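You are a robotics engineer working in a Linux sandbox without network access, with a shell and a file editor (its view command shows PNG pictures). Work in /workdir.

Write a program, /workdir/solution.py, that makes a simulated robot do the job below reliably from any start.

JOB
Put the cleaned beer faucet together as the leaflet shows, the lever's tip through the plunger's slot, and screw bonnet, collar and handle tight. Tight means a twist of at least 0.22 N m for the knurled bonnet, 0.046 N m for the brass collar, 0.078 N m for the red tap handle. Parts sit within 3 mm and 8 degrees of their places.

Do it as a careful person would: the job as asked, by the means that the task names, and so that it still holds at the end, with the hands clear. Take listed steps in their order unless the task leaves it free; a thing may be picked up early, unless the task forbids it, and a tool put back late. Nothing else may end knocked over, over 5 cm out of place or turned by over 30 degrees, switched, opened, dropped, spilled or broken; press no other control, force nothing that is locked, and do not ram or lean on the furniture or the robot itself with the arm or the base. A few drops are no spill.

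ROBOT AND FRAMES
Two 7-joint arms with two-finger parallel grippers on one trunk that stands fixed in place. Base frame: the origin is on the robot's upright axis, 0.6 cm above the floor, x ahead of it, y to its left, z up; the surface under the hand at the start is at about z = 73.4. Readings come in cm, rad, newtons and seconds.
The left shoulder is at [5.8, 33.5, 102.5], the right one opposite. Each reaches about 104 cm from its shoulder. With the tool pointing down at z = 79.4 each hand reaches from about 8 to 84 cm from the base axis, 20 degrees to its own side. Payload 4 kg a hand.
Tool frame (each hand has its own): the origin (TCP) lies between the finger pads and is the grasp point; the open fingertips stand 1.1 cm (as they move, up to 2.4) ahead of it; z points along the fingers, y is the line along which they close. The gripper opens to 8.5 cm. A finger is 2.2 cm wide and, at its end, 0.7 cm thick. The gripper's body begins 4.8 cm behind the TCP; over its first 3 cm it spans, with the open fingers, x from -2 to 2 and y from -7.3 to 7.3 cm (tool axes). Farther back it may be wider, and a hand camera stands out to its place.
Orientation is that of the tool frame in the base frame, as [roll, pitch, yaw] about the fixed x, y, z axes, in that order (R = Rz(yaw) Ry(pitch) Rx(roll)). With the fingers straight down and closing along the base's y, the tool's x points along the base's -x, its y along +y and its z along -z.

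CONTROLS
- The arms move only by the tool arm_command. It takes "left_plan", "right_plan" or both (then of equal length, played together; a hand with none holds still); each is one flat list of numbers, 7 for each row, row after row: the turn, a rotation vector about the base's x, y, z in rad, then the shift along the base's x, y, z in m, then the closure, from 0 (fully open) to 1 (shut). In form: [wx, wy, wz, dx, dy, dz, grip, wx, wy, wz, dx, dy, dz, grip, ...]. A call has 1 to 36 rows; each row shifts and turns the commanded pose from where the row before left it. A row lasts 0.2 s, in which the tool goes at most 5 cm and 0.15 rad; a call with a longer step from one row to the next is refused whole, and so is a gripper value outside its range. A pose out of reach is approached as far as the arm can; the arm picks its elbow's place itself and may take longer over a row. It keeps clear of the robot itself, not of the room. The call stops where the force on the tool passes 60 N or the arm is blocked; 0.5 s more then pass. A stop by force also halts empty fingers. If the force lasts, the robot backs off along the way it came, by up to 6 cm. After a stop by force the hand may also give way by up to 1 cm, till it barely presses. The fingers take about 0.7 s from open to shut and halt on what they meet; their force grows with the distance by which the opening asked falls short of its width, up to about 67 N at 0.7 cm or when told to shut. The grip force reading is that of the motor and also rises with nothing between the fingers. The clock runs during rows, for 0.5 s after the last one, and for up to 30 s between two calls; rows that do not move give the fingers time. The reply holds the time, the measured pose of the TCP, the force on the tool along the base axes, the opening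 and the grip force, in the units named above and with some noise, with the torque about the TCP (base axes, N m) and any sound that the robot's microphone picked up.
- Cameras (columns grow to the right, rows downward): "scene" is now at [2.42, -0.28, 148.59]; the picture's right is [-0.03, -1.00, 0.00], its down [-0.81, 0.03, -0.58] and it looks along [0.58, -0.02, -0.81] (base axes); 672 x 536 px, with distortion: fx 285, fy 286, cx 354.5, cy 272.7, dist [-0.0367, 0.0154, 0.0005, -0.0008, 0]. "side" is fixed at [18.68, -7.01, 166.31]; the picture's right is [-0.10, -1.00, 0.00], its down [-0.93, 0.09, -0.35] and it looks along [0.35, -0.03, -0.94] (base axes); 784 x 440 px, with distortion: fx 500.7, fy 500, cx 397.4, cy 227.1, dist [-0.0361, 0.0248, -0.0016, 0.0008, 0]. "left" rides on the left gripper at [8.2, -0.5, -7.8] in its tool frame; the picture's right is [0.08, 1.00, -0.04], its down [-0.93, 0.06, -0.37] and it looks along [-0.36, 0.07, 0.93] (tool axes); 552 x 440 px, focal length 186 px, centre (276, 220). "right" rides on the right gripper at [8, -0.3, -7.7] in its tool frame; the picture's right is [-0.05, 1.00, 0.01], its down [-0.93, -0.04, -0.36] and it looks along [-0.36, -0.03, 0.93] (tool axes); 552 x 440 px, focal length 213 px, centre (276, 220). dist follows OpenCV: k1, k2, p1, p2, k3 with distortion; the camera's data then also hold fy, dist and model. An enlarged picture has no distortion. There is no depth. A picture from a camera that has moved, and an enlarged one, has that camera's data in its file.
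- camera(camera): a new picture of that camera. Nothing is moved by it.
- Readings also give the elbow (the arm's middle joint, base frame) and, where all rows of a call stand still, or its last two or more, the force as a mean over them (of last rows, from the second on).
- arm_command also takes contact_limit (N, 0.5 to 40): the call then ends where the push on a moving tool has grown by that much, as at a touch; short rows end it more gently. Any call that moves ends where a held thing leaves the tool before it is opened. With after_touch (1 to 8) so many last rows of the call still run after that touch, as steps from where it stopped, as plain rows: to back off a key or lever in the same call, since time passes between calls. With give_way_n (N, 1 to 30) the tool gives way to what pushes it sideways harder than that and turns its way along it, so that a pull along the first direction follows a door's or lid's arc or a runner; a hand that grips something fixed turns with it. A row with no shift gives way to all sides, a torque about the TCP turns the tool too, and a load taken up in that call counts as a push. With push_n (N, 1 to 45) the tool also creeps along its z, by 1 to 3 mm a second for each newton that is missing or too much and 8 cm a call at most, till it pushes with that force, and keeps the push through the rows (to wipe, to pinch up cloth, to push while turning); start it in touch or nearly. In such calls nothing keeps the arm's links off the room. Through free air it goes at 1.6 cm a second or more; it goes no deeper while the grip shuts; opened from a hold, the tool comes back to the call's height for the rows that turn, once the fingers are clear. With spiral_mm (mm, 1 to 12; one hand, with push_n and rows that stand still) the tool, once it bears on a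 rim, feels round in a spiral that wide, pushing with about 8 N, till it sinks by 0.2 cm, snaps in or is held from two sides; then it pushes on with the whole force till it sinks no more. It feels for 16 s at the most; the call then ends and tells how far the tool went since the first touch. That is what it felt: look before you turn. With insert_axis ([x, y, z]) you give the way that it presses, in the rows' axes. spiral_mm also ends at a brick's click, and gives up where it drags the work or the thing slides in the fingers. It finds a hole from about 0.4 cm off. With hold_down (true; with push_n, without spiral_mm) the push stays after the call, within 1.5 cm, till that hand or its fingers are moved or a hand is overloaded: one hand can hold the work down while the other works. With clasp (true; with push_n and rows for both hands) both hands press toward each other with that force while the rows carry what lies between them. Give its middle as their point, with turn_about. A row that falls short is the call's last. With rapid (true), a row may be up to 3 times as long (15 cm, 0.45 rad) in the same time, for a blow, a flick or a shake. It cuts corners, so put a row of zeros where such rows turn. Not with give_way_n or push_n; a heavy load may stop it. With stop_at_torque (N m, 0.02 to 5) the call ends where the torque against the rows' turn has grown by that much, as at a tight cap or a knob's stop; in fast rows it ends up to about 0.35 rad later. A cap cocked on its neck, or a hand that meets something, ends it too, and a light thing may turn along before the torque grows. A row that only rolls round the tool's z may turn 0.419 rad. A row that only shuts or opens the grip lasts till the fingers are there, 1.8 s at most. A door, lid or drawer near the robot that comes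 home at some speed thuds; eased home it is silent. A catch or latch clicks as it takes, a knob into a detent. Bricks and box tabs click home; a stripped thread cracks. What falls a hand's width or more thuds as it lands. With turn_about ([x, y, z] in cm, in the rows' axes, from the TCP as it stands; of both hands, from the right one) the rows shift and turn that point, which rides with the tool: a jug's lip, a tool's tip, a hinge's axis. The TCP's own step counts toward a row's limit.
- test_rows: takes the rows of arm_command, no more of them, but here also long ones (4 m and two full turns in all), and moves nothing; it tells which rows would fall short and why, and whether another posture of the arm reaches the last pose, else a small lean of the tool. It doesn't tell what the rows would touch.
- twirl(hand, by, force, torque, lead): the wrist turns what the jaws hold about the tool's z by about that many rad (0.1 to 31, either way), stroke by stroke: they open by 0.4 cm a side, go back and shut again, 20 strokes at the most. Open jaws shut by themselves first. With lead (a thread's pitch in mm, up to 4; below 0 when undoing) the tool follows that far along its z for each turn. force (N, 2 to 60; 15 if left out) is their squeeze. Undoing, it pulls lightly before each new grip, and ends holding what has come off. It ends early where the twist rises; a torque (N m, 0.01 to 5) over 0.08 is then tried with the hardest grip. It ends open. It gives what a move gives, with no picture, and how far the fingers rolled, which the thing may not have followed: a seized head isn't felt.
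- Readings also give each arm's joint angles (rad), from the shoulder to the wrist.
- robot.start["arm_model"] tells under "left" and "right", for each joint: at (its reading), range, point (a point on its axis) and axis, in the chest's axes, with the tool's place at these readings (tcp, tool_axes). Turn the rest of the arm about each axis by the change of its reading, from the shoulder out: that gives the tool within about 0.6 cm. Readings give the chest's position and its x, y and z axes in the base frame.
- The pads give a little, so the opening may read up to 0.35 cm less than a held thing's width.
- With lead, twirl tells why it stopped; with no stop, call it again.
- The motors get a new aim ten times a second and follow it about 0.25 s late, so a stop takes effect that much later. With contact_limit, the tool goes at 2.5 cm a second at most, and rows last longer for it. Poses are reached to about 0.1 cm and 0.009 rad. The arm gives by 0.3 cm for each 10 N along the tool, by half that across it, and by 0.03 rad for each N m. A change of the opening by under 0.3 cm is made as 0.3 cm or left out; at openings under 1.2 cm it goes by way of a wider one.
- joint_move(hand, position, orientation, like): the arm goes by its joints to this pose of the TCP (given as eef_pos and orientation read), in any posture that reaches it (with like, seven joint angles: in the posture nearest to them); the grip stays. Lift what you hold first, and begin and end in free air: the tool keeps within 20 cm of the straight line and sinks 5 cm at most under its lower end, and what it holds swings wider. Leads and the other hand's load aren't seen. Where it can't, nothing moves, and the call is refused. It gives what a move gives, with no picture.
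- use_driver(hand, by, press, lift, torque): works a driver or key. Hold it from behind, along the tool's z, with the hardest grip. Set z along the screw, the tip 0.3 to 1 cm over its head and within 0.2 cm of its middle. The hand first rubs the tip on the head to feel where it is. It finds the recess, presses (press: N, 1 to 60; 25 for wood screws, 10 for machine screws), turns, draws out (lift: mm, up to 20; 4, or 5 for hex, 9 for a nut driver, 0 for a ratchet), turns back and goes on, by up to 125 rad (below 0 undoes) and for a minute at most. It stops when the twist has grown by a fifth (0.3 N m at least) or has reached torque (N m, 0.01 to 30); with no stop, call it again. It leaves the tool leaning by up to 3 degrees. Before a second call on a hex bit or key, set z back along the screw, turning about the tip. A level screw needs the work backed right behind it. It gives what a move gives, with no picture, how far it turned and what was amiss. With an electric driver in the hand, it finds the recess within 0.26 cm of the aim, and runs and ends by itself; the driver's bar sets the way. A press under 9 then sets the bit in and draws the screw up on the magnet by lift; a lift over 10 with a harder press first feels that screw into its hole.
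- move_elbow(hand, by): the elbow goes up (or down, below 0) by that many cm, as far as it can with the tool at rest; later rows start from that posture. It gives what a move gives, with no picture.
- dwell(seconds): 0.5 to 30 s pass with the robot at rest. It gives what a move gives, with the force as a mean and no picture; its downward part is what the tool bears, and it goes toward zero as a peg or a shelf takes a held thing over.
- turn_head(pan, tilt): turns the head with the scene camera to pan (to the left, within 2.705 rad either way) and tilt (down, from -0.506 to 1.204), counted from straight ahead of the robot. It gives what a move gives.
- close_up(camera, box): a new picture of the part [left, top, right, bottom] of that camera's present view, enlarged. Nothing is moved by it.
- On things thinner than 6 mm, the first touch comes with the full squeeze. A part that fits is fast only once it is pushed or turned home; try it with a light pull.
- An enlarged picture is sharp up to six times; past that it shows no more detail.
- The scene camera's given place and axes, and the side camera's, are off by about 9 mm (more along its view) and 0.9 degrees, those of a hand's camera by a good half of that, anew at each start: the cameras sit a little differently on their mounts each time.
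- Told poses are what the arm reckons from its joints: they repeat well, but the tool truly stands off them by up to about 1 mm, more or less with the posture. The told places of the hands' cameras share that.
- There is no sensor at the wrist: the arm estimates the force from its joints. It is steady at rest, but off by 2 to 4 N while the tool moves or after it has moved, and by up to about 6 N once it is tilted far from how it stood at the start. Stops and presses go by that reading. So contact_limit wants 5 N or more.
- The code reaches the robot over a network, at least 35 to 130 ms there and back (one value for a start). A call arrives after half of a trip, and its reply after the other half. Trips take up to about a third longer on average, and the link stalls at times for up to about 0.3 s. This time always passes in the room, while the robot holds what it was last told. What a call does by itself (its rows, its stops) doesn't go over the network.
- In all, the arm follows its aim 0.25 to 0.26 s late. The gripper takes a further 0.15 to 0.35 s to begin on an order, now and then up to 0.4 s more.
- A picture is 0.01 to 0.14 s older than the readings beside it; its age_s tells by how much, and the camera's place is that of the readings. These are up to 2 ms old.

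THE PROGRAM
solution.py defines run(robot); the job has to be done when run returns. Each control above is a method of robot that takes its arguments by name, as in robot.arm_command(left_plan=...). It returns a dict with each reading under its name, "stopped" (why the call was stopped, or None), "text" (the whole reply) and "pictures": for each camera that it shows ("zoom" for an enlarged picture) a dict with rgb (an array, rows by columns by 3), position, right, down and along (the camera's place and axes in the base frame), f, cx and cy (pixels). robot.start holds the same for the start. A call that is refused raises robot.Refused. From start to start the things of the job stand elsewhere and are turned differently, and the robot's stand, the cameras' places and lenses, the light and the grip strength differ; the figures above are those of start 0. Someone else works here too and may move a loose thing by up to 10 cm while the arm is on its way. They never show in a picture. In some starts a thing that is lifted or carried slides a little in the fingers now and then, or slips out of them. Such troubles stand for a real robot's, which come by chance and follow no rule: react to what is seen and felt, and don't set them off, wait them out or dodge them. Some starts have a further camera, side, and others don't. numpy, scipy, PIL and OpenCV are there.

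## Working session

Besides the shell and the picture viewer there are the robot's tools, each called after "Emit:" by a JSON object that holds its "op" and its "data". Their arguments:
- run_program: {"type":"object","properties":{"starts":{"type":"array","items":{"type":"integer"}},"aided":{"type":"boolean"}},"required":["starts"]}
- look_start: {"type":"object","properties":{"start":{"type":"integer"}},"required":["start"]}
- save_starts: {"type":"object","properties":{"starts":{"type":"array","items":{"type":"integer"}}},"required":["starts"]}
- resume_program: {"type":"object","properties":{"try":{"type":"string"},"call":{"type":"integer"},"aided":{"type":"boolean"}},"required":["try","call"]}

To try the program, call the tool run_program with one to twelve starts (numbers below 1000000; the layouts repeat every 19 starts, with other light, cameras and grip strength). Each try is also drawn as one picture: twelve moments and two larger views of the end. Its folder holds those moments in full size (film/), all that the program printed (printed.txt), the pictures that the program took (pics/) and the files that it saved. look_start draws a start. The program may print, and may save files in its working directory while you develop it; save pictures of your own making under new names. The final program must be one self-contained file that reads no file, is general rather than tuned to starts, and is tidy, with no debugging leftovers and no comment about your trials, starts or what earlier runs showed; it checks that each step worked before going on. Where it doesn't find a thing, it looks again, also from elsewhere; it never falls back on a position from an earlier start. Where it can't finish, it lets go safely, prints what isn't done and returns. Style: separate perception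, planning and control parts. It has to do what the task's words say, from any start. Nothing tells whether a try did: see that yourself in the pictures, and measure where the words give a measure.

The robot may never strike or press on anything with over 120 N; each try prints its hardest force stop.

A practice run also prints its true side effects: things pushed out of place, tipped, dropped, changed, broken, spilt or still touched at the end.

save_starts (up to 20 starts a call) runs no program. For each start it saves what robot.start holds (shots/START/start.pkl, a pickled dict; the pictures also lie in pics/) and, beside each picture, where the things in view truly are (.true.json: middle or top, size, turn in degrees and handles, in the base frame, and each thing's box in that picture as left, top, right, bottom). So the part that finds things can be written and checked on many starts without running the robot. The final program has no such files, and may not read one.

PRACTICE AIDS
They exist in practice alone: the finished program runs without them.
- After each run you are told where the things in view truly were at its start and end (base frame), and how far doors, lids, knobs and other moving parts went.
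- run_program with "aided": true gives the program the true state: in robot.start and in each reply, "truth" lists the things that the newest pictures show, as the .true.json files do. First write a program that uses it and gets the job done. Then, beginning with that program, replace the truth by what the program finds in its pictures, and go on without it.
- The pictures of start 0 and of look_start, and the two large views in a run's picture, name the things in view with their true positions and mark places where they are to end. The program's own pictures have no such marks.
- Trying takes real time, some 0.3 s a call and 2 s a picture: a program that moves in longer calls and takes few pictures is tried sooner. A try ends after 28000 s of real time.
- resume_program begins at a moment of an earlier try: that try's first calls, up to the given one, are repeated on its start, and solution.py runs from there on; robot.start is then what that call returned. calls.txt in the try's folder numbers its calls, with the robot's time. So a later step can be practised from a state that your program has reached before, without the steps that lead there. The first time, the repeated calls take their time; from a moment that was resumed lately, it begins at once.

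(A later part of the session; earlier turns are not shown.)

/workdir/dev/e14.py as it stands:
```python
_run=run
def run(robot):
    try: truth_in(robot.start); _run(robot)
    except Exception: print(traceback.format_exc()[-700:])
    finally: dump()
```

```bash
cd /workdir && ls && wc -l src/*.py dev/hooks.py dev/e14.py && cat dev/lg.sh dev/mk.sh && cat src/a_head.py src/b_solids.py src/c_kit.py
```

```text
__pycache__
dev
layouts.txt
log.txt
pics
runs
shots
solution.py
src
src_old
start0
tmp
   68 src/a_head.py
  208 src/b_solids.py
  159 src/c_kit.py
  130 src/d_view.py
   80 src/e_fit.py
   86 src/f_search.py
  267 src/g_bench.py
  227 src/h_plan.py
  215 src/k_arm.py
  384 src/m_job.py
   37 dev/hooks.py
    5 dev/e14.py
 1866 total
#!/bin/bash
# lg.sh RUN from-pattern to-pattern
sed -n "/$2/,/$3/p" /workdir/runs/$1/log.txt | grep -v "  view " | sed -E 's/; the commanded pose.*//; s/J\[[^]]*\]//; s/ +/ /g; s/\[ /[/g; s/contact_limit/cl/' | cut -c1-${4:-200}
#!/bin/bash
cd /workdir; cat src/[a-z]_*.py dev/hooks.py "$@" > solution.py; python3 -m py_compile solution.py; date
"""Assemble the beer faucet: plunger, lever, two washers, bonnet, collar, handle.

Lengths are in cm and angles in rad, in the robot's base frame unless said otherwise.
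"""
import copy
from dataclasses import dataclass
from functools import cached_property, lru_cache

import cv2
import numpy as np
from scipy import ndimage
from scipy.spatial import ConvexHull
from scipy.spatial.transform import Rotation

X, Y, Z = np.eye(3)
DOWN = np.diag([-1.0, 1.0, -1.0])


class Setback(Exception):
    """A step did not work out; it may be tried again."""


def unit(v):
    v = np.asarray(v, float)
    return v / np.maximum(np.linalg.norm(v, axis=-1, keepdims=True), 1e-12)


def turn(vector):
    return Rotation.from_rotvec(vector).as_matrix()


def turn_vector(matrix):
    return Rotation.from_matrix(matrix).as_rotvec()


def turn_between(a, b):
    """The least turn that takes direction a into direction b."""
    return turn(unit(np.cross(a, b)) * angle_between(a, b))


def angle_between(a, b):
    return float(np.arctan2(np.linalg.norm(np.cross(a, b)), np.dot(a, b)))


def heading(v):
    return float(np.arctan2(v[1], v[0]))


def wrapped(angle, period=2 * np.pi):
    return (angle + period / 2) % period - period / 2


def level(v):
    return np.asarray(v, float) * [1, 1, 0]


def length(v):
    return float(np.linalg.norm(v))


def pointing_down(yaw):
    return turn(Z * yaw) @ DOWN


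def yaws(count):
    return [turn(Z * yaw) for yaw in np.arange(count) * 2 * np.pi / count]


# ======================================================================================
# Shapes
# ======================================================================================

CREASE = np.cos(np.radians(19))


class Turned:
    """A solid of revolution about z; the profile (r, z) runs anticlockwise round its section."""

    CELL = 0.01

    def __init__(self, profile, origin=(0, 0, 0), axes=np.eye(3), drawn=True):
        self.profile = np.array(profile, float)
        self.origin, self.axes, self.drawn = np.array(origin, float), np.array(axes), drawn
        self.sides = np.roll(self.profile, -1, axis=0) - self.profile
        self.normals = unit(self.sides[:, ::-1] * [1, -1])
        self.bottom, top = self.profile[:, 1].min(), self.profile[:, 1].max()
        self.middle = Z * (self.bottom + top) / 2
        self.radius = np.hypot(self.profile[:, 0].max(), (top - self.bottom) / 2)
        cells = np.round((self.profile - [0, self.bottom]) / self.CELL).astype(np.int32) + [0, 2]
        section = np.zeros(cells.max(axis=0)[::-1] + 3, np.uint8)
        cv2.fillPoly(section, [cells.astype(np.int32)], 1)
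        self.section = cv2.erode(section, np.ones((3, 3), np.uint8), iterations=2) > 0

    @cached_property
    def skin(self):
        """Points all over the surface."""
        rings = [corner + share * side for corner, side in zip(self.profile, self.sides)
                 for share in np.linspace(0, 1, int(length(side) / 0.3) + 2, False)]
        return np.array([(r * np.cos(angle), r * np.sin(angle), z) for r, z in rings
                         for angle in np.linspace(0, 2 * np.pi, int(20 * r) + 1, False)])

    def contains(self, points):
        column = np.hypot(points[..., 0], points[..., 1]) / self.CELL + 0.5
        row = (points[..., 2] - self.bottom) / self.CELL + 2.5
        rows, columns = self.section.shape
        return self.section[np.clip(row, 0, rows - 1).astype(int),
                            np.minimum(column, columns - 1).astype(int)]

    def edges(self, eye, spacing):
        """Points and tangents of the creases and contours that face the eye."""
        points, tangents = [np.zeros((0, 3))], [np.zeros((0, 3))]
        away, bearing = max(np.hypot(eye[0], eye[1]), 1e-6), heading(eye)
        for i, (r, z) in enumerate(self.profile):
            before, after, side = self.normals[i - 1], self.normals[i], self.sides[i]
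            if r > 0:
                around = np.linspace(0, 2 * np.pi, int(2 * np.pi * r / spacing) + 6, False)
                sight = np.c_[away * np.cos(around - bearing) - r, np.full_like(around, eye[2] - z)]
                first, second = sight @ before > 0, sight @ after > 0
                around = around[first | second if before @ after < CREASE else first ^ second]
                cos, sin = np.cos(around), np.sin(around)
                points.append(np.c_[r * cos, r * sin, np.full_like(cos, z)])
                tangents.append(np.c_[-sin, cos, np.zeros_like(cos)])
            if abs(after[0]) > 0.05 and 2 * r + side[0] > 0:
                cosine = (r + after[1] * (z - eye[2]) / after[0]) / away
                count = int(length(side) / spacing + 0.5)
                if abs(cosine) < 1 and count:
                    share = (np.arange(count)[:, None] + 0.5) / count
                    for angle in bearing + np.arccos(cosine) * np.array([-1, 1]):
                        out = np.array([np.cos(angle), np.sin(angle), 0])
                        run = out * side[0] + Z * side[1]
                        points.append(out * r + Z * z + share * run)
                        tangents.append(np.tile(unit(run), (count, 1)))
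        return np.vstack(points), np.vstack(tangents)


class Hull:
    """The convex solid spanned by some corners."""

    def __init__(self, corners, drawn=True):
        self.corners, self.drawn = np.array(corners, float), drawn
        self.origin, self.axes = np.zeros(3), np.eye(3)
        self.middle = (self.corners.min(axis=0) + self.corners.max(axis=0)) / 2
        self.radius = np.linalg.norm(self.corners - self.middle, axis=1).max()
        hull = ConvexHull(self.corners)
        self.planes = np.unique(hull.equations.round(5), axis=0)
        self.faces, self.ridges = self.corners[hull.simplices], {}
        for face, (corners, others) in enumerate(zip(hull.simplices, hull.neighbors)):
            for k, other in enumerate(others):
                first, second = hull.equations[face, :3], hull.equations[other, :3]
                if first @ second < 0.9999:
                    self.ridges[tuple(sorted(np.delete(corners, k)))] = first, second

    @cached_property
    def skin(self):
        """Points all over the surface."""
        count = int(np.clip(4 * self.radius, 3, 16))
        shares = np.array([(i, j, count - i - j) for i in range(count + 1) for j in range(count + 1 - i)])
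        return np.unique((shares / count @ self.faces).reshape(-1, 3).round(4), axis=0)

    def gaps(self, points):
        """How far, at least, each point lies outside."""
        return (points @ self.planes[:, :3].T + self.planes[:, 3]).max(axis=-1)

    def contains(self, points):
        return self.gaps(points) < -0.012

    def edges(self, eye, spacing):
        """Points and tangents of the creases and contours that face the eye."""
        points, tangents = [np.zeros((0, 3))], [np.zeros((0, 3))]
        for ends in sorted(self.ridges):
            (start, end), (first, second) = self.corners[list(ends)], self.ridges[ends]
            facing = int(first @ (eye - start) > 0) + int(second @ (eye - start) > 0)
            if facing == 1 or (facing == 2 and first @ second < CREASE):
                count = max(1, int(length(end - start) / spacing))
                points.append(start + (np.arange(count)[:, None] + 0.5) / count * (end - start))
                tangents.append(np.tile(unit(end - start), (count, 1)))
        return np.vstack(points), np.vstack(tangents)


def block(xs, ys, zs, drawn=True):
    return Hull([(x, y, z) for x in xs for y in ys for z in zs], drawn)


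class Body:
    """A thing made of solids, with its place, its axes and its size relative to the drawing."""

    def __init__(self, solids, position, axes=np.eye(3), scale=1.0):
        self.solids, self.scale = solids, scale
        self.position, self.axes = np.array(position, float), np.array(axes, float)
        self.support = 0.0

    @property
    def axis(self):
        return self.axes[:, 2]

    @property
    def extent(self):
        return max(solid.radius for solid in self.solids)

    @property
    def middle(self):
        return self.at(self.solids[0].middle)

    @property
    def skins(self):
        return [self.at(solid.origin + solid.skin @ solid.axes.T) for solid in self.solids]

    @property
    def skin(self):
        return np.vstack(self.skins)

    def at(self, local):
        return self.position + self.scale * np.asarray(local, float) @ self.axes.T

    def local(self, points):
        return (points - self.position) @ self.axes / self.scale

    def moved(self, shift=(0, 0, 0), spin=(0, 0, 0), growth=0.0):
        return Body(self.solids, self.position + shift, turn(spin) @ self.axes,
                    self.scale * (1 + growth))

    def seen_from(self, frame):
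        """The same body, told in the frame of another."""
        return Body(self.solids, (self.position - frame.position) @ frame.axes,
                    frame.axes.T @ self.axes, self.scale)

    def riding(self, frame):
        """A body that was told in the frame of another, told in the base frame."""
        return Body(self.solids, frame.position + frame.axes @ self.position,
                    frame.axes @ self.axes, self.scale)

    def hides(self, points, eye):
        """Which of the points the body hides from the eye."""
        hidden = np.zeros(len(points), bool)
        points, eye = self.local(points), self.local(eye)
        for solid in self.solids:
            starts = (points - solid.origin) @ solid.axes
            rays = unit(eye - points) @ solid.axes
            nearest = ((solid.middle - starts) * rays).sum(axis=1)
            chord = solid.radius ** 2 - ((solid.middle - starts) ** 2).sum(axis=1) + nearest ** 2
            chord = np.sqrt(np.maximum(chord, 0))
            near, far = np.maximum(nearest - chord, 0.02), nearest + chord
            open_ = np.flatnonzero((far > near) & ~hidden)
            steps = near[open_, None] + (far - near)[open_, None] * np.linspace(0, 1, 36) ** 1.6
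            probes = starts[open_, None] + steps[..., None] * rays[open_, None]
            hidden[open_] = solid.contains(probes).any(axis=1)
        return hidden

    def outline(self, eye, spacing, screens=()):
        """The edges seen from the eye, as points and tangents in the body's own frame."""
        points, tangents = [], []
        for solid in self.solids:
            if solid.drawn:
                p, t = solid.edges((self.local(eye) - solid.origin) @ solid.axes, spacing)
                points.append(solid.origin + p @ solid.axes.T)
                tangents.append(t @ solid.axes.T)
        points, tangents = np.vstack(points), np.vstack(tangents)
        for body in (self, *screens):
            seen = ~body.hides(self.at(points), eye)
            points, tangents = points[seen], tangents[seen]
        return points, tangents


def pose(position, axes):
    return Body([], position, axes)


def angle_of(body, other):
    """By how much one body is turned against another."""
    return length(turn_vector(body.axes @ other.axes.T))


def much_the_same(body, other):
    return abs(body.skin - other.skin).max() < 0.7 and angle_of(body, other) < 0.2


# The kit as drawn; each kit is some percent larger or smaller, which is measured.
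# A part has its origin at the foot, the end that goes on first, and z along its axis.
# The faucet has its origin where bore and neck cross, and x along the bore to the rear.

ALONG_X, UPSIDE_DOWN = turn(Y * np.pi / 2), turn(Y * np.pi)
FAUCET_HEIGHT, PLATE_TOP, NECK_TOP, REAR_FACE = 7.79, -7.15, 2.21, 3.09
BALL_MIDDLE, STEM_TOP = 1.84, 5.87
BOARD_TOP, SOCKET_FLOOR, PEG_SHOULDER = 0.8, 1.0, 1.8
SOCKET, HANDLE_PEG = (5.43, 2.78, BOARD_TOP), (-5.43, 2.78, BOARD_TOP)
WASHER_PEGS = (5.43, -2.78, BOARD_TOP), (0, -2.78, BOARD_TOP)
NOSE_ON_REST = (-2.19, 0, 2.46)
SHANK_RADIUS, SLOT_WIDTH, SLOT_START, SLOT_END = 0.592, 0.58, 1.13, 2.05


def ring(inner, outer, height):
    return [Turned([(inner, 0), (outer, 0), (outer, height), (inner, height)])]


def stud(radius, height, origin):
    return Turned([(0, 0), (radius, 0), (radius, height), (0, height)], origin)


def looks_black(red, green, blue):
    return (np.maximum(red, blue) < 1.45 * np.minimum(red, blue)) & (green < 0.8)


def looks_blue(red, green, blue):
    return blue > 1.3 * red


def looks_red(red, green, blue):
    return red > 1.7 * green


def looks_brass(red, green, blue):
    return (green > 1.2 * blue) & (red < 1.7 * green)


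def looks_steel(red, green, blue):
    return np.maximum(red, blue) < 1.8 * np.minimum(red, blue)


@dataclass(frozen=True, eq=False)
class Part:
    name: str
    solids: list
    looks: callable         # tells which colours can be this part's
    width: float            # between the pads
    hold: float             # from the foot to the point that the pads close on
    depth: float            # how far the fingertips reach past that point
    seat: float             # where, on its way into the faucet, the foot comes to rest
    mouth: float = STEM_TOP  # where the foot first meets the faucet
    leeway: float = 0.25    # how far short of its seat it may stay
    tight: float = None     # where the foot is once screwed down
    torque: float = 0.0     # N m, well above what counts as tight
    keyed: bool = False     # fits only two ways round its axis
    squeeze: float = 0.5    # how far the jaws are told to close past its width
    stand_off: float = 2.2  # how far before the faucet it waits while the hand looks
    stand: str = "board"    # where it is left to dry
    holders: tuple = ()     # the places for its foot on that stand

    @property
    def height(self):
        return self.solids[0].profile[:, 1].max()

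    @property
    def axes(self):
        """How it is turned against the faucet, and against its holder."""
        return ALONG_X if self is PLUNGER else np.eye(3)


PLUNGER = Part("valve plunger", [
    Turned([(0, 0), (0.415, 0), (0.592, 0.16), (0.592, 2.792), (0.393, 2.839), (0.393, 3.693),
            (0.592, 3.775), (0.592, 4.395), (0.407, 4.6), (0.842, 4.6), (0.941, 4.707),
            (0.941, 5.319), (0.69, 5.319), (0.69, 6.07), (0.51, 6.3), (0, 6.3)])],
    looks_brass, width=1.88, hold=5.9, depth=1.0, seat=-1.62, mouth=REAR_FACE, keyed=True,
    squeeze=0.8, stand_off=1.0, stand="rest", holders=(NOSE_ON_REST,))
LEVER = Part("ball lever", [
    Turned([(0, 1.73), (0.626, 1.73), (0.684, 1.86), (0.704, 1.94), (0.704, 2.75), (0.684, 2.83),
            (0.626, 2.94), (0.442, 2.94), (0.442, 4.2), (0.412, 4.21), (0.439, 4.35), (0.439, 6.12),
            (0.41, 6.26), (0.349, 6.38), (0, 6.38)]),
    block((-0.37, 0.37), (-0.2, 0.2), (0, 1.8), drawn=False)],
    looks_steel, width=0.88, hold=5.2, depth=1.4, seat=-0.51, mouth=NECK_TOP, keyed=True,
    holders=((*SOCKET[:2], SOCKET_FLOOR),))
ON_PEGS = tuple((x, y, PEG_SHOULDER) for x, y, _ in WASHER_PEGS)
BLACK_WASHER = Part("black ball washer", ring(0.58, 0.941, 0.5), looks_black,
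                    width=1.88, hold=0.25, depth=0.7, seat=2.39, leeway=0.4, holders=ON_PEGS)
BLUE_WASHER = Part("blue friction washer", ring(0.58, 0.941, 0.3), looks_blue,
                   width=1.88, hold=0.15, depth=0.65, seat=2.89, leeway=0.4, holders=ON_PEGS)
BONNET = Part("knurled bonnet", [
    Turned([(1.15, 0), (1.487, 0), (1.487, 1.91), (1.196, 2.245), (0.605, 2.245), (0.555, 2.175),
            (0.555, 1.9), (1.15, 1.9)])],
    looks_steel, width=2.96, hold=1.25, depth=0.9, seat=1.7, leeway=0.35, tight=1.35, torque=0.65)
COLLAR = Part("brass collar", [
    Turned([(0.552, 0), (0.944, 0), (0.944, 1), (0.552, 1), (0.485, 0.92), (0.485, 0.08)])],
    looks_brass, width=1.88, hold=0.6, depth=0.42, seat=4.48, leeway=0.35, tight=3.87, torque=0.18)
HANDLE = Part("red tap handle", [
    Turned([(0, 0), (0.882, 0), (0.882, 1.218), (0.823, 1.218), (1.237, 6.9), (1.217, 7.3),
            (1.12, 7.57), (0.96, 7.785), (0.74, 7.94), (0.45, 8.03), (0, 8.05)])],
    looks_red, width=2.46, hold=6.9, depth=1.9, seat=5.42, tight=4.87, torque=0.26)
PARTS = PLUNGER, LEVER, BLACK_WASHER, BLUE_WASHER, BONNET, COLLAR, HANDLE
WASHERS = BLACK_WASHER, BLUE_WASHER

FAUCET = [
    block((-5.42, 5.42), (-3.41, 3.41), (-FAUCET_HEIGHT, PLATE_TOP)),
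    block((1.01, 1.97), (-0.91, 0.91), (PLATE_TOP, -1)),
    *(stud(0.31, 0.22, (x, y, PLATE_TOP)) for x in (-4.55, 4.55) for y in (-2.565, 2.565)),
    Turned([(0, -2.965), (0.7, -2.965), (1.103, -2.47), (1.103, 1.113), (1.342, 1.113),
            (1.342, 1.911), (1.103, 1.911), (1.103, 1.99), (1.303, 2.1), (1.303, REAR_FACE),
            (0.8, REAR_FACE), (0.66, 2.94), (0.66, -2), (0, -2)], axes=ALONG_X),
    Turned([(0.735, 0.9), (1.05, 0.9), (1.05, 2.15), (1.02, NECK_TOP), (0.827, NECK_TOP),
            (0.735, 2.11)]),
    Turned([(0, 0), (0.6, 0), (0.82, 3.4), (0, 3.4)], (-3.55, 0, -3.9), turn(0.36 * Y), drawn=False)]
STEM = [Turned(LEVER.solids[0].profile, Z * (LEVER.seat - BALL_MIDDLE))]
BOARD = [block((-8.39, 8.39), (-5.44, 5.44), (0, BOARD_TOP)),
         Turned([(0.7, 0), (0.985, 0), (0.985, 2.0), (0.7, 2.0)], SOCKET),
         stud(0.37, 1.0, HANDLE_PEG),
         *(Turned([(0, 0), (0.65, 0), (0.65, 1), (0.37, 1), (0.37, 1.7), (0, 1.7)], peg)
           for peg in WASHER_PEGS)]
LOADED_BOARD = BOARD + [stud(0.941, 0.4, (x, y, PEG_SHOULDER)) for x, y, _ in WASHER_PEGS]
REST = [block((-3.18, 3.18), (-2.17, 2.17), (0, 0.62)),
        *(block((x - 0.25, x + 0.25), (-1.08, 1.08), (0.62, 2.33)) for x in (-1.59, 1.83))]
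LOADED_REST = REST + [Turned(PLUNGER.solids[0].profile, NOSE_ON_REST, ALONG_X)]
LEAFLET = [Hull([(x, y + back, z) for x in (-21.3, 21.3) for y, z in ((0, 0), (13.6, 26.8))
                 for back in (0, 0.3)])]


def fingertip_reach(opening):
    """How far the fingertips stand ahead of the TCP; the fingers swing on links."""
    return 2.4 - 5.715 + np.sqrt(5.715 ** 2 - ((opening - 1.182) / 2) ** 2)


@lru_cache(maxsize=64)
def pads(opening):
    """The two finger pads, in the tool's frame."""
    corner = np.linspace(0, np.pi / 2, 7)
    rim = [(1.1, -3.742), *zip(0.604 + 0.496 * np.cos(corner), 0.496 * (np.sin(corner) - 1))]
    return [Hull([(sx * x, sy * (opening / 2 + y), fingertip_reach(opening) + z)
                  for x, z in rim for sx in (-1, 1) for y in (-0.005, 0.653)]) for sy in (-1, 1)]


@lru_cache(maxsize=64)
def gripper(opening):
    """The hand as coarse solids in the tool's frame; the first four are the fingers."""
    inner, tip = opening / 2, fingertip_reach(opening)
    sections = ((1.1, [(inner, tip), (inner + 0.66, tip), (inner, tip - 3.8), (inner + 0.66, tip - 3.8)]),
                (0.8, [(inner + 0.5, tip - 0.55), (inner + 1.0, tip - 0.55), (inner + 1.4, tip - 1.3),
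                       (inner + 0.5, tip - 4), (inner + 1.45, tip - 4)]),
                (1.4, [(inner + 0.2, tip - 3.8), (inner + 1.5, tip - 3.3), (inner + 3.1, tip - 4.6),
                       (6.2 + 0.13 * opening, -6.2), (6.2 + 0.13 * opening, -9), (1, -9)]),
                (2.0, [(inner + 0.2, tip - 3.9), (inner + 1.4, tip - 3.9), (0.7, -8), (2.2, -8)]))
    links = [Hull([(x, side * y, z) for y, z in section for x in (-half, half)])
             for half, section in sections for side in (-1, 1)]
    return links + [block((-3.1, 3.1), (-4.3, 4.3), (-14, -6.3)), block((-4.6, 4.6), (-4.6, 4.6), (-36, -14))]


HAND_CAMERA = block((3, 9.6), (-1.8, 1.8), (-11, -6.8))
```

```bash
cd /workdir && cat src/m_job.py
```

```text
# ======================================================================================
# Control: the job
# ======================================================================================

class Assembly:
    TABLE = 73.4  # about where the table is, until the faucet is measured
    TRIES = 8     # for each part

    def __init__(self, robot):
        self.head = Head(robot)
        self.arms = [Arm(robot, side) for side in ("left", "right")]
        self.arm = None    # the arm at work
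        self.held = None   # the part in its fingers, in the tool's frame
        self.bench = self.pan = self.first_views = None
        self.grasps, self.finds = [], []  # what has been tried for the present part

    def fit(self, part):
        """Put a part on and screw it down; after a setback, look anew and try again."""
        self.grasps, self.finds = [], []
        for attempt in range(self.TRIES):
            try:
                if attempt or part not in self.bench.parts:
                    self.recover(part)
                if part not in self.bench.fitted:
                    self.pick(part)
                    self.insert(part)
                if part.torque:
                    self.tighten(part)
                return
            except Setback as why:
                print(f"Setback with the {part.name}: {why}.")
        raise Setback(f"the {part.name} didn't go on in {self.TRIES} tries")

    # ---- getting about

    def park(self, *arms):
        for arm in arms or self.arms:
            if not arm.parked:
                if self.bench:
                    arm.go(overhead(arm, arm.pose, self.bench.ceiling()), rest=0)
                arm.park()

    def travel(self, arm, hand):
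        """Go over everything to above the pose."""
        self.park(*(other for other in self.arms if other is not arm))
        self.arm, ceiling = arm, self.bench.ceiling()
        arm.go(overhead(arm, arm.pose, ceiling, self.held), overhead(arm, hand, ceiling, self.held))

    # ---- looking round

    def table_views(self):
        return [self.head.look(turn(Z * self.pan) @ [59, y, self.TABLE], 23) for y in (30, 0, -30)]

    def survey(self):
        """Find the faucet, set the three cameras right, and find the parts."""
        self.park()
        for self.pan in (0.0, -0.35, 0.35):
            tag("survey")  # DEV
            self.head.turn(self.pan)
            self.first_views = self.table_views()
            rough = spot(FAUCET, self.first_views, self.TABLE + FAUCET_HEIGHT, growth=0.045)
            close_view = self.head.look(rough.middle, 10)
            rough = fit(rough, [close_view], (0.3, 0.3, 0), 0.02 * Z, 0.02)
            show("rough", rough)  # DEV
            if rough.support > Bench.FOUND:
                self.bench = Bench(rough)
                faucet = self.look_closer(rough)
                show("faucet", faucet)  # DEV
                if faucet.support > Bench.FOUND:
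                    register(close_view, rough, faucet)
                    self.bench = Bench(faucet)
                    self.take_stock(self.first_views)
                    return
        raise Setback("the faucet isn't to be seen")

    def look_closer(self, faucet):
        far, near = sorted(self.arms, key=lambda arm: -length(faucet.position - arm.shoulder))
        self.calibrate(far, faucet)
        self.park()
        self.calibrate(near, faucet)
        near.opening, views = near.OPEN, []
        tag("faucet")  # DEV
        for offset in ((-7, 0, 10), (0, -6 * near.sign, 10), (3, 3 * near.sign, 10)):
            near.go(within_reach(near, pose(faucet.position + offset, pointing_down(1.6 * near.sign))))
            views.append(near.look(faucet.position - 3 * Z, 7.5))
        self.park()
        return measure_faucet(faucet, views)

    def calibrate(self, arm, faucet):
        """Let a hand's camera look at its own fingers, with the table as a background."""
        tag("fingers")  # DEV
        for ahead, aside, yaw in ((-10, 12, 1.2), (-4, 6, 2.0), (-12, 0, 1.6)):
            arm.go(within_reach(arm, pose(faucet.position + [ahead, aside * arm.sign, 13],
                                          pointing_down(yaw * arm.sign))))
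            arm.mount, views = Mount(), []
            for opening, sides in ((arm.OPEN, (-1, 1)), (2.0, (0,))):
                arm.jaws(opening)
                for side in sides:
                    pad = arm.pose.at([0.3, side * (opening / 2 + 0.3), fingertip_reach(opening) - 2])
                    views.append((arm.width, arm.look(pad, 2.5)))
            if calibrate(arm.mount, views) > Bench.SURE:
                note("mount", arm.side, arm.mount.error)  # DEV
                return
        raise Setback(f"the {arm.side} camera doesn't make out its fingers")

    def take_stock(self, views):
        """Find the stands, and on them the parts that are not on the faucet."""
        bench = self.bench
        tag("stock")  # DEV
        bench.find_stands(views, self.head.look(bench.faucet.position + 22 * X, 38))
        bench.parts = {part: body for part, body in bench.parts.items() if part in bench.fitted}
        for name, reach in (("board", 11), ("rest", 4)):
            if name in bench.stands:
                view = self.head.look(bench.stands[name].position + 2 * Z, 11)
                if name == "board":
                    bench.follow_board(view)
                for part in (HANDLE, BONNET, LEVER, BLUE_WASHER, BLACK_WASHER, COLLAR, PLUNGER):
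                    if part.stand == name and part not in bench.fitted:
                        found = bench.find(part, view, bench.stands[name].position, reach)
                        if found:
                            bench.parts[part] = found

    # ---- after a setback

    def recover(self, part):
        """Get the hand free, and know again where the part is."""
        tag("recover " + part.name)  # DEV
        if self.free_hand(part):
            return
        last, faucet = self.bench.parts.get(part), self.bench.faucet
        if last and length(level(last.middle - faucet.position)) < 8:
            for _ in self.hover(faucet.position + [(0, 0, 0), (-6, 0, 0)]):
                if self.inspect(part) is not None:
                    return
        self.search_for(part)

    def free_hand(self, part):
        """Let go of whatever is in the fingers; tells whether the part was set down on the table."""
        if self.held and self.arm.holds and not self.bench.engages(part, self.held.riding(self.arm)):
            self.put_down(part)
            return True
        if self.arm and not self.arm.parked:
            self.let_go(part)
        return False

    def put_down(self, part):
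        arm, bench = self.arm, self.bench
        place = plan_placing(arm, part, self.held, bench, ON_TABLE)
        if not place:
            place = self.held.riding(pose(free_spot(bench, part), pointing_down(1.6 * arm.sign)))
            place = place.moved(Z * (bench.table - place.skin[:, 2].min()))
        hand = carrier(self.held, place)
        self.travel(arm, hand)
        arm.go(hand.moved(1.5 * Z), contact_limit=15)
        arm.play([hand.moved(-0.5 * Z)], step=0.2, contact_limit=7)
        self.let_go(part)

    def hover(self, points):
        """Bring a hand over each of the points in turn, where there is room."""
        for point in points:
            look = plan_look(self.arms, point, self.bench)
            if look:
                self.travel(*look)
                yield self.arm

    def search_for(self, part):
        """Look for a part all over the table. A find that led to nothing before counts less."""
        bench, best = self.bench, None
        self.park()
        views = self.table_views()
        self.take_stock(views)
        for found in filter(None, self.sightings(part, views)):
            found.support *= 0.7 ** sum(length(found.middle - other.middle) < 0.7 for other in self.finds)
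            best = best_of([best, found])
            if best.support > bench.SURE:
                break
        if not best:
            raise Setback(f"the {part.name} isn't to be seen")
        show(part.name, best); true(part.name)  # DEV
        bench.parts[part] = best
        self.finds.append(best)

    def sightings(self, part, views):
        """Finds of a part: on its stand, where the table has changed, behind things, anywhere."""
        bench = self.bench
        yield bench.parts.pop(part, None)
        tag("search " + part.name)  # DEV
        for place in changes(self.first_views, views, bench.table + 0.5)[:10]:
            yield bench.find(part, self.head.look(place, 8), place, 6)
        foot = bench.faucet.at(-Z * FAUCET_HEIGHT)
        for place in (foot, *(stand.position for stand in bench.stands.values() if stand.solids is not LEAFLET)):
            for arm in self.hover(place + [(6, 7, 0), (6, -7, 0)]):
                yield bench.find(part, arm.look(place, 12), place, 12)
        self.park()
        for place in foot + grid(18, (18, 36, 0)):
            yield bench.find(part, self.head.look(place, 11), place, 10)

    # ---- taking a part

    def approach(self, part):
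        """Go over the part and look at it, until it is where it was expected; gives the grasp."""
        bench, failed = self.bench, list(self.grasps)
        for _ in range(4):
            planned = bench.parts[part]
            arm, hand = plan_pick(self.arms, part, bench, failed)
            self.grasps.append(hand)
            held = planned.seen_from(hand)
            arm.opening = part.width * bench.scale + SPARE
            self.travel(arm, hand)
            bench.follow_parts(part, arm.look(planned.middle, 8))
            if much_the_same(bench.parts[part], planned):
                arm.go(within_reach(arm, carrier(held, bench.parts[part]).moved(Z * LIFT)), contact_limit=12)
                bench.pinpoint(part, arm.look(bench.parts[part].middle, 1.5 + planned.extent))
                if much_the_same(bench.parts[part], planned):
                    return carrier(held, bench.parts[part])
        raise Setback("it doesn't keep still")

    def pick(self, part):
        """Take the part and draw it clear of what it rests on."""
        tag("pick " + part.name)  # DEV
        hand = self.approach(part)
        arm, bench = self.arm, self.bench
        body, width = bench.parts[part], part.width * bench.scale
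        arm.go(hand.moved(Z * (LIFT - 1)), hand, step=0.5, contact_limit=10)
        arm.settle(np.zeros(3), hand.position)
        if part in WASHERS and body.position[2] < bench.ground(body.middle) + 0.4:
            arm.touch_down()
        held = body.seen_from(arm)
        arm.jaws(width - part.squeeze)
        true(part.name)  # DEV
        if not -0.2 < arm.width - width < 0.25:
            raise Setback(f"the jaws closed to {arm.width:.1f} cm, not to {width:.1f}")
        self.held = held.moved(-Y * held.at(Z * part.hold)[1])
        del bench.parts[part]
        if bench.engages(part, body):
            self.draw_out(part)
        else:
            arm.go(within_reach(arm, arm.aim.moved(Z * LIFT)), step=0.5, contact_limit=20)

    def draw_out(self, part):
        arm, clear = self.arm, self.bench.goal(part, part.mouth + 1)
        way = -clear.axis * self.held.riding(arm).seen_from(clear).position[2]
        arm.go(arm.pose.moved(way), step=0.5, contact_limit=20)

    # ---- putting it on

    def line_up(self, part):
        """Bring the held part before its seat and look at both; gives the seat and the entry point."""
        arm, bench = self.arm, self.bench
        for _ in range(3):
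            seat = plan_placing(arm, part, self.held, bench, ON_FAUCET)
            if not seat:
                raise Setback("it can't be put on as it is held")
            spin = seat.seen_from(bench.goal(part, 0)).axes
            waiting = bench.goal(part, part.mouth + part.stand_off, spin)
            hand, middle = carrier(self.held, waiting), bench.goal(part, part.mouth / 2).position
            self.travel(arm, min((hand.moved(side * 4 * hand.axes[:, 1]) for side in (-1, 1)),
                                 key=lambda hand: length(wrist(arm, hand))))
            views = [arm.look(middle, 4.2)]
            arm.go(within_reach(arm, hand))
            views.append(arm.look(middle, 4.2))
            if not arm.holds:
                raise Setback("it has left the fingers")
            self.held = in_hand(part, self.held, arm.look_at(self.held.riding(arm)))
            true(part.name); show(part.name, self.held.riding(arm))  # DEV
            for view in views:
                view.load = self.held.riding(view.hand)
            bench.follow_faucet(views)
            if angle_of(self.held.riding(arm), waiting) < (0.15 if part is PLUNGER else 0.1):
                entry = bench.stem_top(views) if part.mouth == STEM_TOP else bench.goal(part, part.mouth).position
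                return bench.goal(part, release_point(part, self.held), spin), entry
        raise Setback("it keeps sliding in the fingers")

    def insert(self, part):
        """Slide the held part home, let go of it, and see that it sits there."""
        arm = self.arm
        tag("insert " + part.name)  # DEV
        for last_try in (False, True):
            seat, entry = self.line_up(part)
            home = carrier(self.held, seat)
            before = home.moved(entry - seat.position + 0.4 * seat.axis)
            arm.go(before, contact_limit=12)
            arm.settle(self.held.position, before.at(self.held.position))
            overshoot = 0.2 * (release_point(part, self.held) == part.seat)
            home = home.moved(arm.aim.position - before.position - overshoot * seat.axis)
            self.push(arm.aim.moved(-0.8 * seat.axis), home)
            if not self.reached(seat):
                arm.feel_in(-seat.axis)
            if part is LEVER and not self.reached(seat):
                self.find_slot(seat)
            if self.reached(seat):
                break
            if last_try:
                raise Setback("it doesn't go home")
            self.draw_out(part)
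        self.let_go(part)
        self.inspect(part)
        if part not in self.bench.fitted:
            raise Setback("it isn't seen to sit right")

    def push(self, *stations):
        self.arm.play(stations, step=0.3, rest=2, contact_limit=8)
        if not self.arm.holds:
            raise Setback("it has left the fingers")

    def reached(self, seat):
        note("at", self.held.riding(self.arm).seen_from(seat).position)  # DEV
        return self.held.riding(self.arm).seen_from(seat).position[2] < 0.22

    def find_slot(self, seat):
        """Turn the lever in the neck, step by step, until its blade goes through the plunger's slot."""
        arm, lever = self.arm, self.held.riding(self.arm)
        if not self.bench.engages(LEVER, lever):
            return
        for steps in (1, *range(2, -11, -1), *range(-11, 12)):
            hand = carrier(self.held, lever.moved(spin=0.25 * steps * seat.axis))
            if strain(arm, hand) < np.inf:
                arm.play([arm.aim.moved(0.3 * Z), hand.moved(0.3 * Z)])
                self.push(hand.moved(Z * (seat.position[2] - lever.position[2] - 0.2)))
                if self.reached(seat):
                    return

    def let_go(self, part):
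        """Open the jaws and draw the hand back."""
        arm, bench = self.arm, self.bench
        if self.held:
            bench.parts[part], self.held = self.held.riding(arm), None
        arm.jaws(min(max(part.width * bench.scale, arm.width * arm.holds) + SPARE, arm.OPEN))
        back = bench.goal(part, 0).axis * (part is PLUNGER and length(arm.position - bench.faucet.position) < 7)
        arm.go(within_reach(arm, arm.pose.moved(Z * LIFT + back)), step=1.5)

    def inspect(self, part):
        """Look how far along its way in a part sits."""
        along = self.bench.review(part, self.arm.look(self.bench.goal(part, 3).position, 4.5))
        note("along", part.name, along); true(part.name)  # DEV
        return along

    # ---- screwing it down

    def tighten(self, part):
        """Screw a part down until it is seen to be home and stands the torque twice running."""
        bench = self.bench
        tag("tighten " + part.name)  # DEV
        arm, spin = plan_twirl(self.arms, part, bench)
        arm.opening = part.width * bench.scale + SPARE
        self.travel(arm, grasp(part, bench.goal(part, part.seat), spin, np.eye(3)))
        firm = False
        for _ in range(7):
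            along = self.inspect(part)
            if part not in bench.fitted:
                raise Setback("it isn't seen on its thread")
            if firm and along < part.tight + 0.2:
                self.let_go(part)
                return
            hand = grasp(part, bench.goal(part, max(along, part.tight)), spin, np.eye(3))
            arm.go(hand, step=0.5, contact_limit=10)
            arm.settle(np.zeros(3), hand.position)
            if firm:  # it has bound half way
                arm.twirl(-9, 2 * part.torque)
                arm.jaws(part.width * bench.scale + SPARE)
            rolled, met = arm.twirl(31, part.torque)
            firm = met and rolled < 0.3
        raise Setback("it doesn't screw down")


def run(robot):
    job, done = Assembly(robot), []
    JOB[0] = job  # DEV
    part = PARTS[0]
    try:
        job.survey()
        for part in PARTS:
            job.fit(part)
            done.append(part)
        print("The faucet is together; bonnet, collar and handle are tight.")
    except Setback as why:
        print(f"Stopped: {why}. Not done: {', '.join(left.name for left in PARTS if left not in done)}.")
    finally:
        try:
            if part not in done:
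                job.free_hand(part)
            job.park()
        except Setback as why:
            print(f"The hands couldn't be taken away: {why}.")
```

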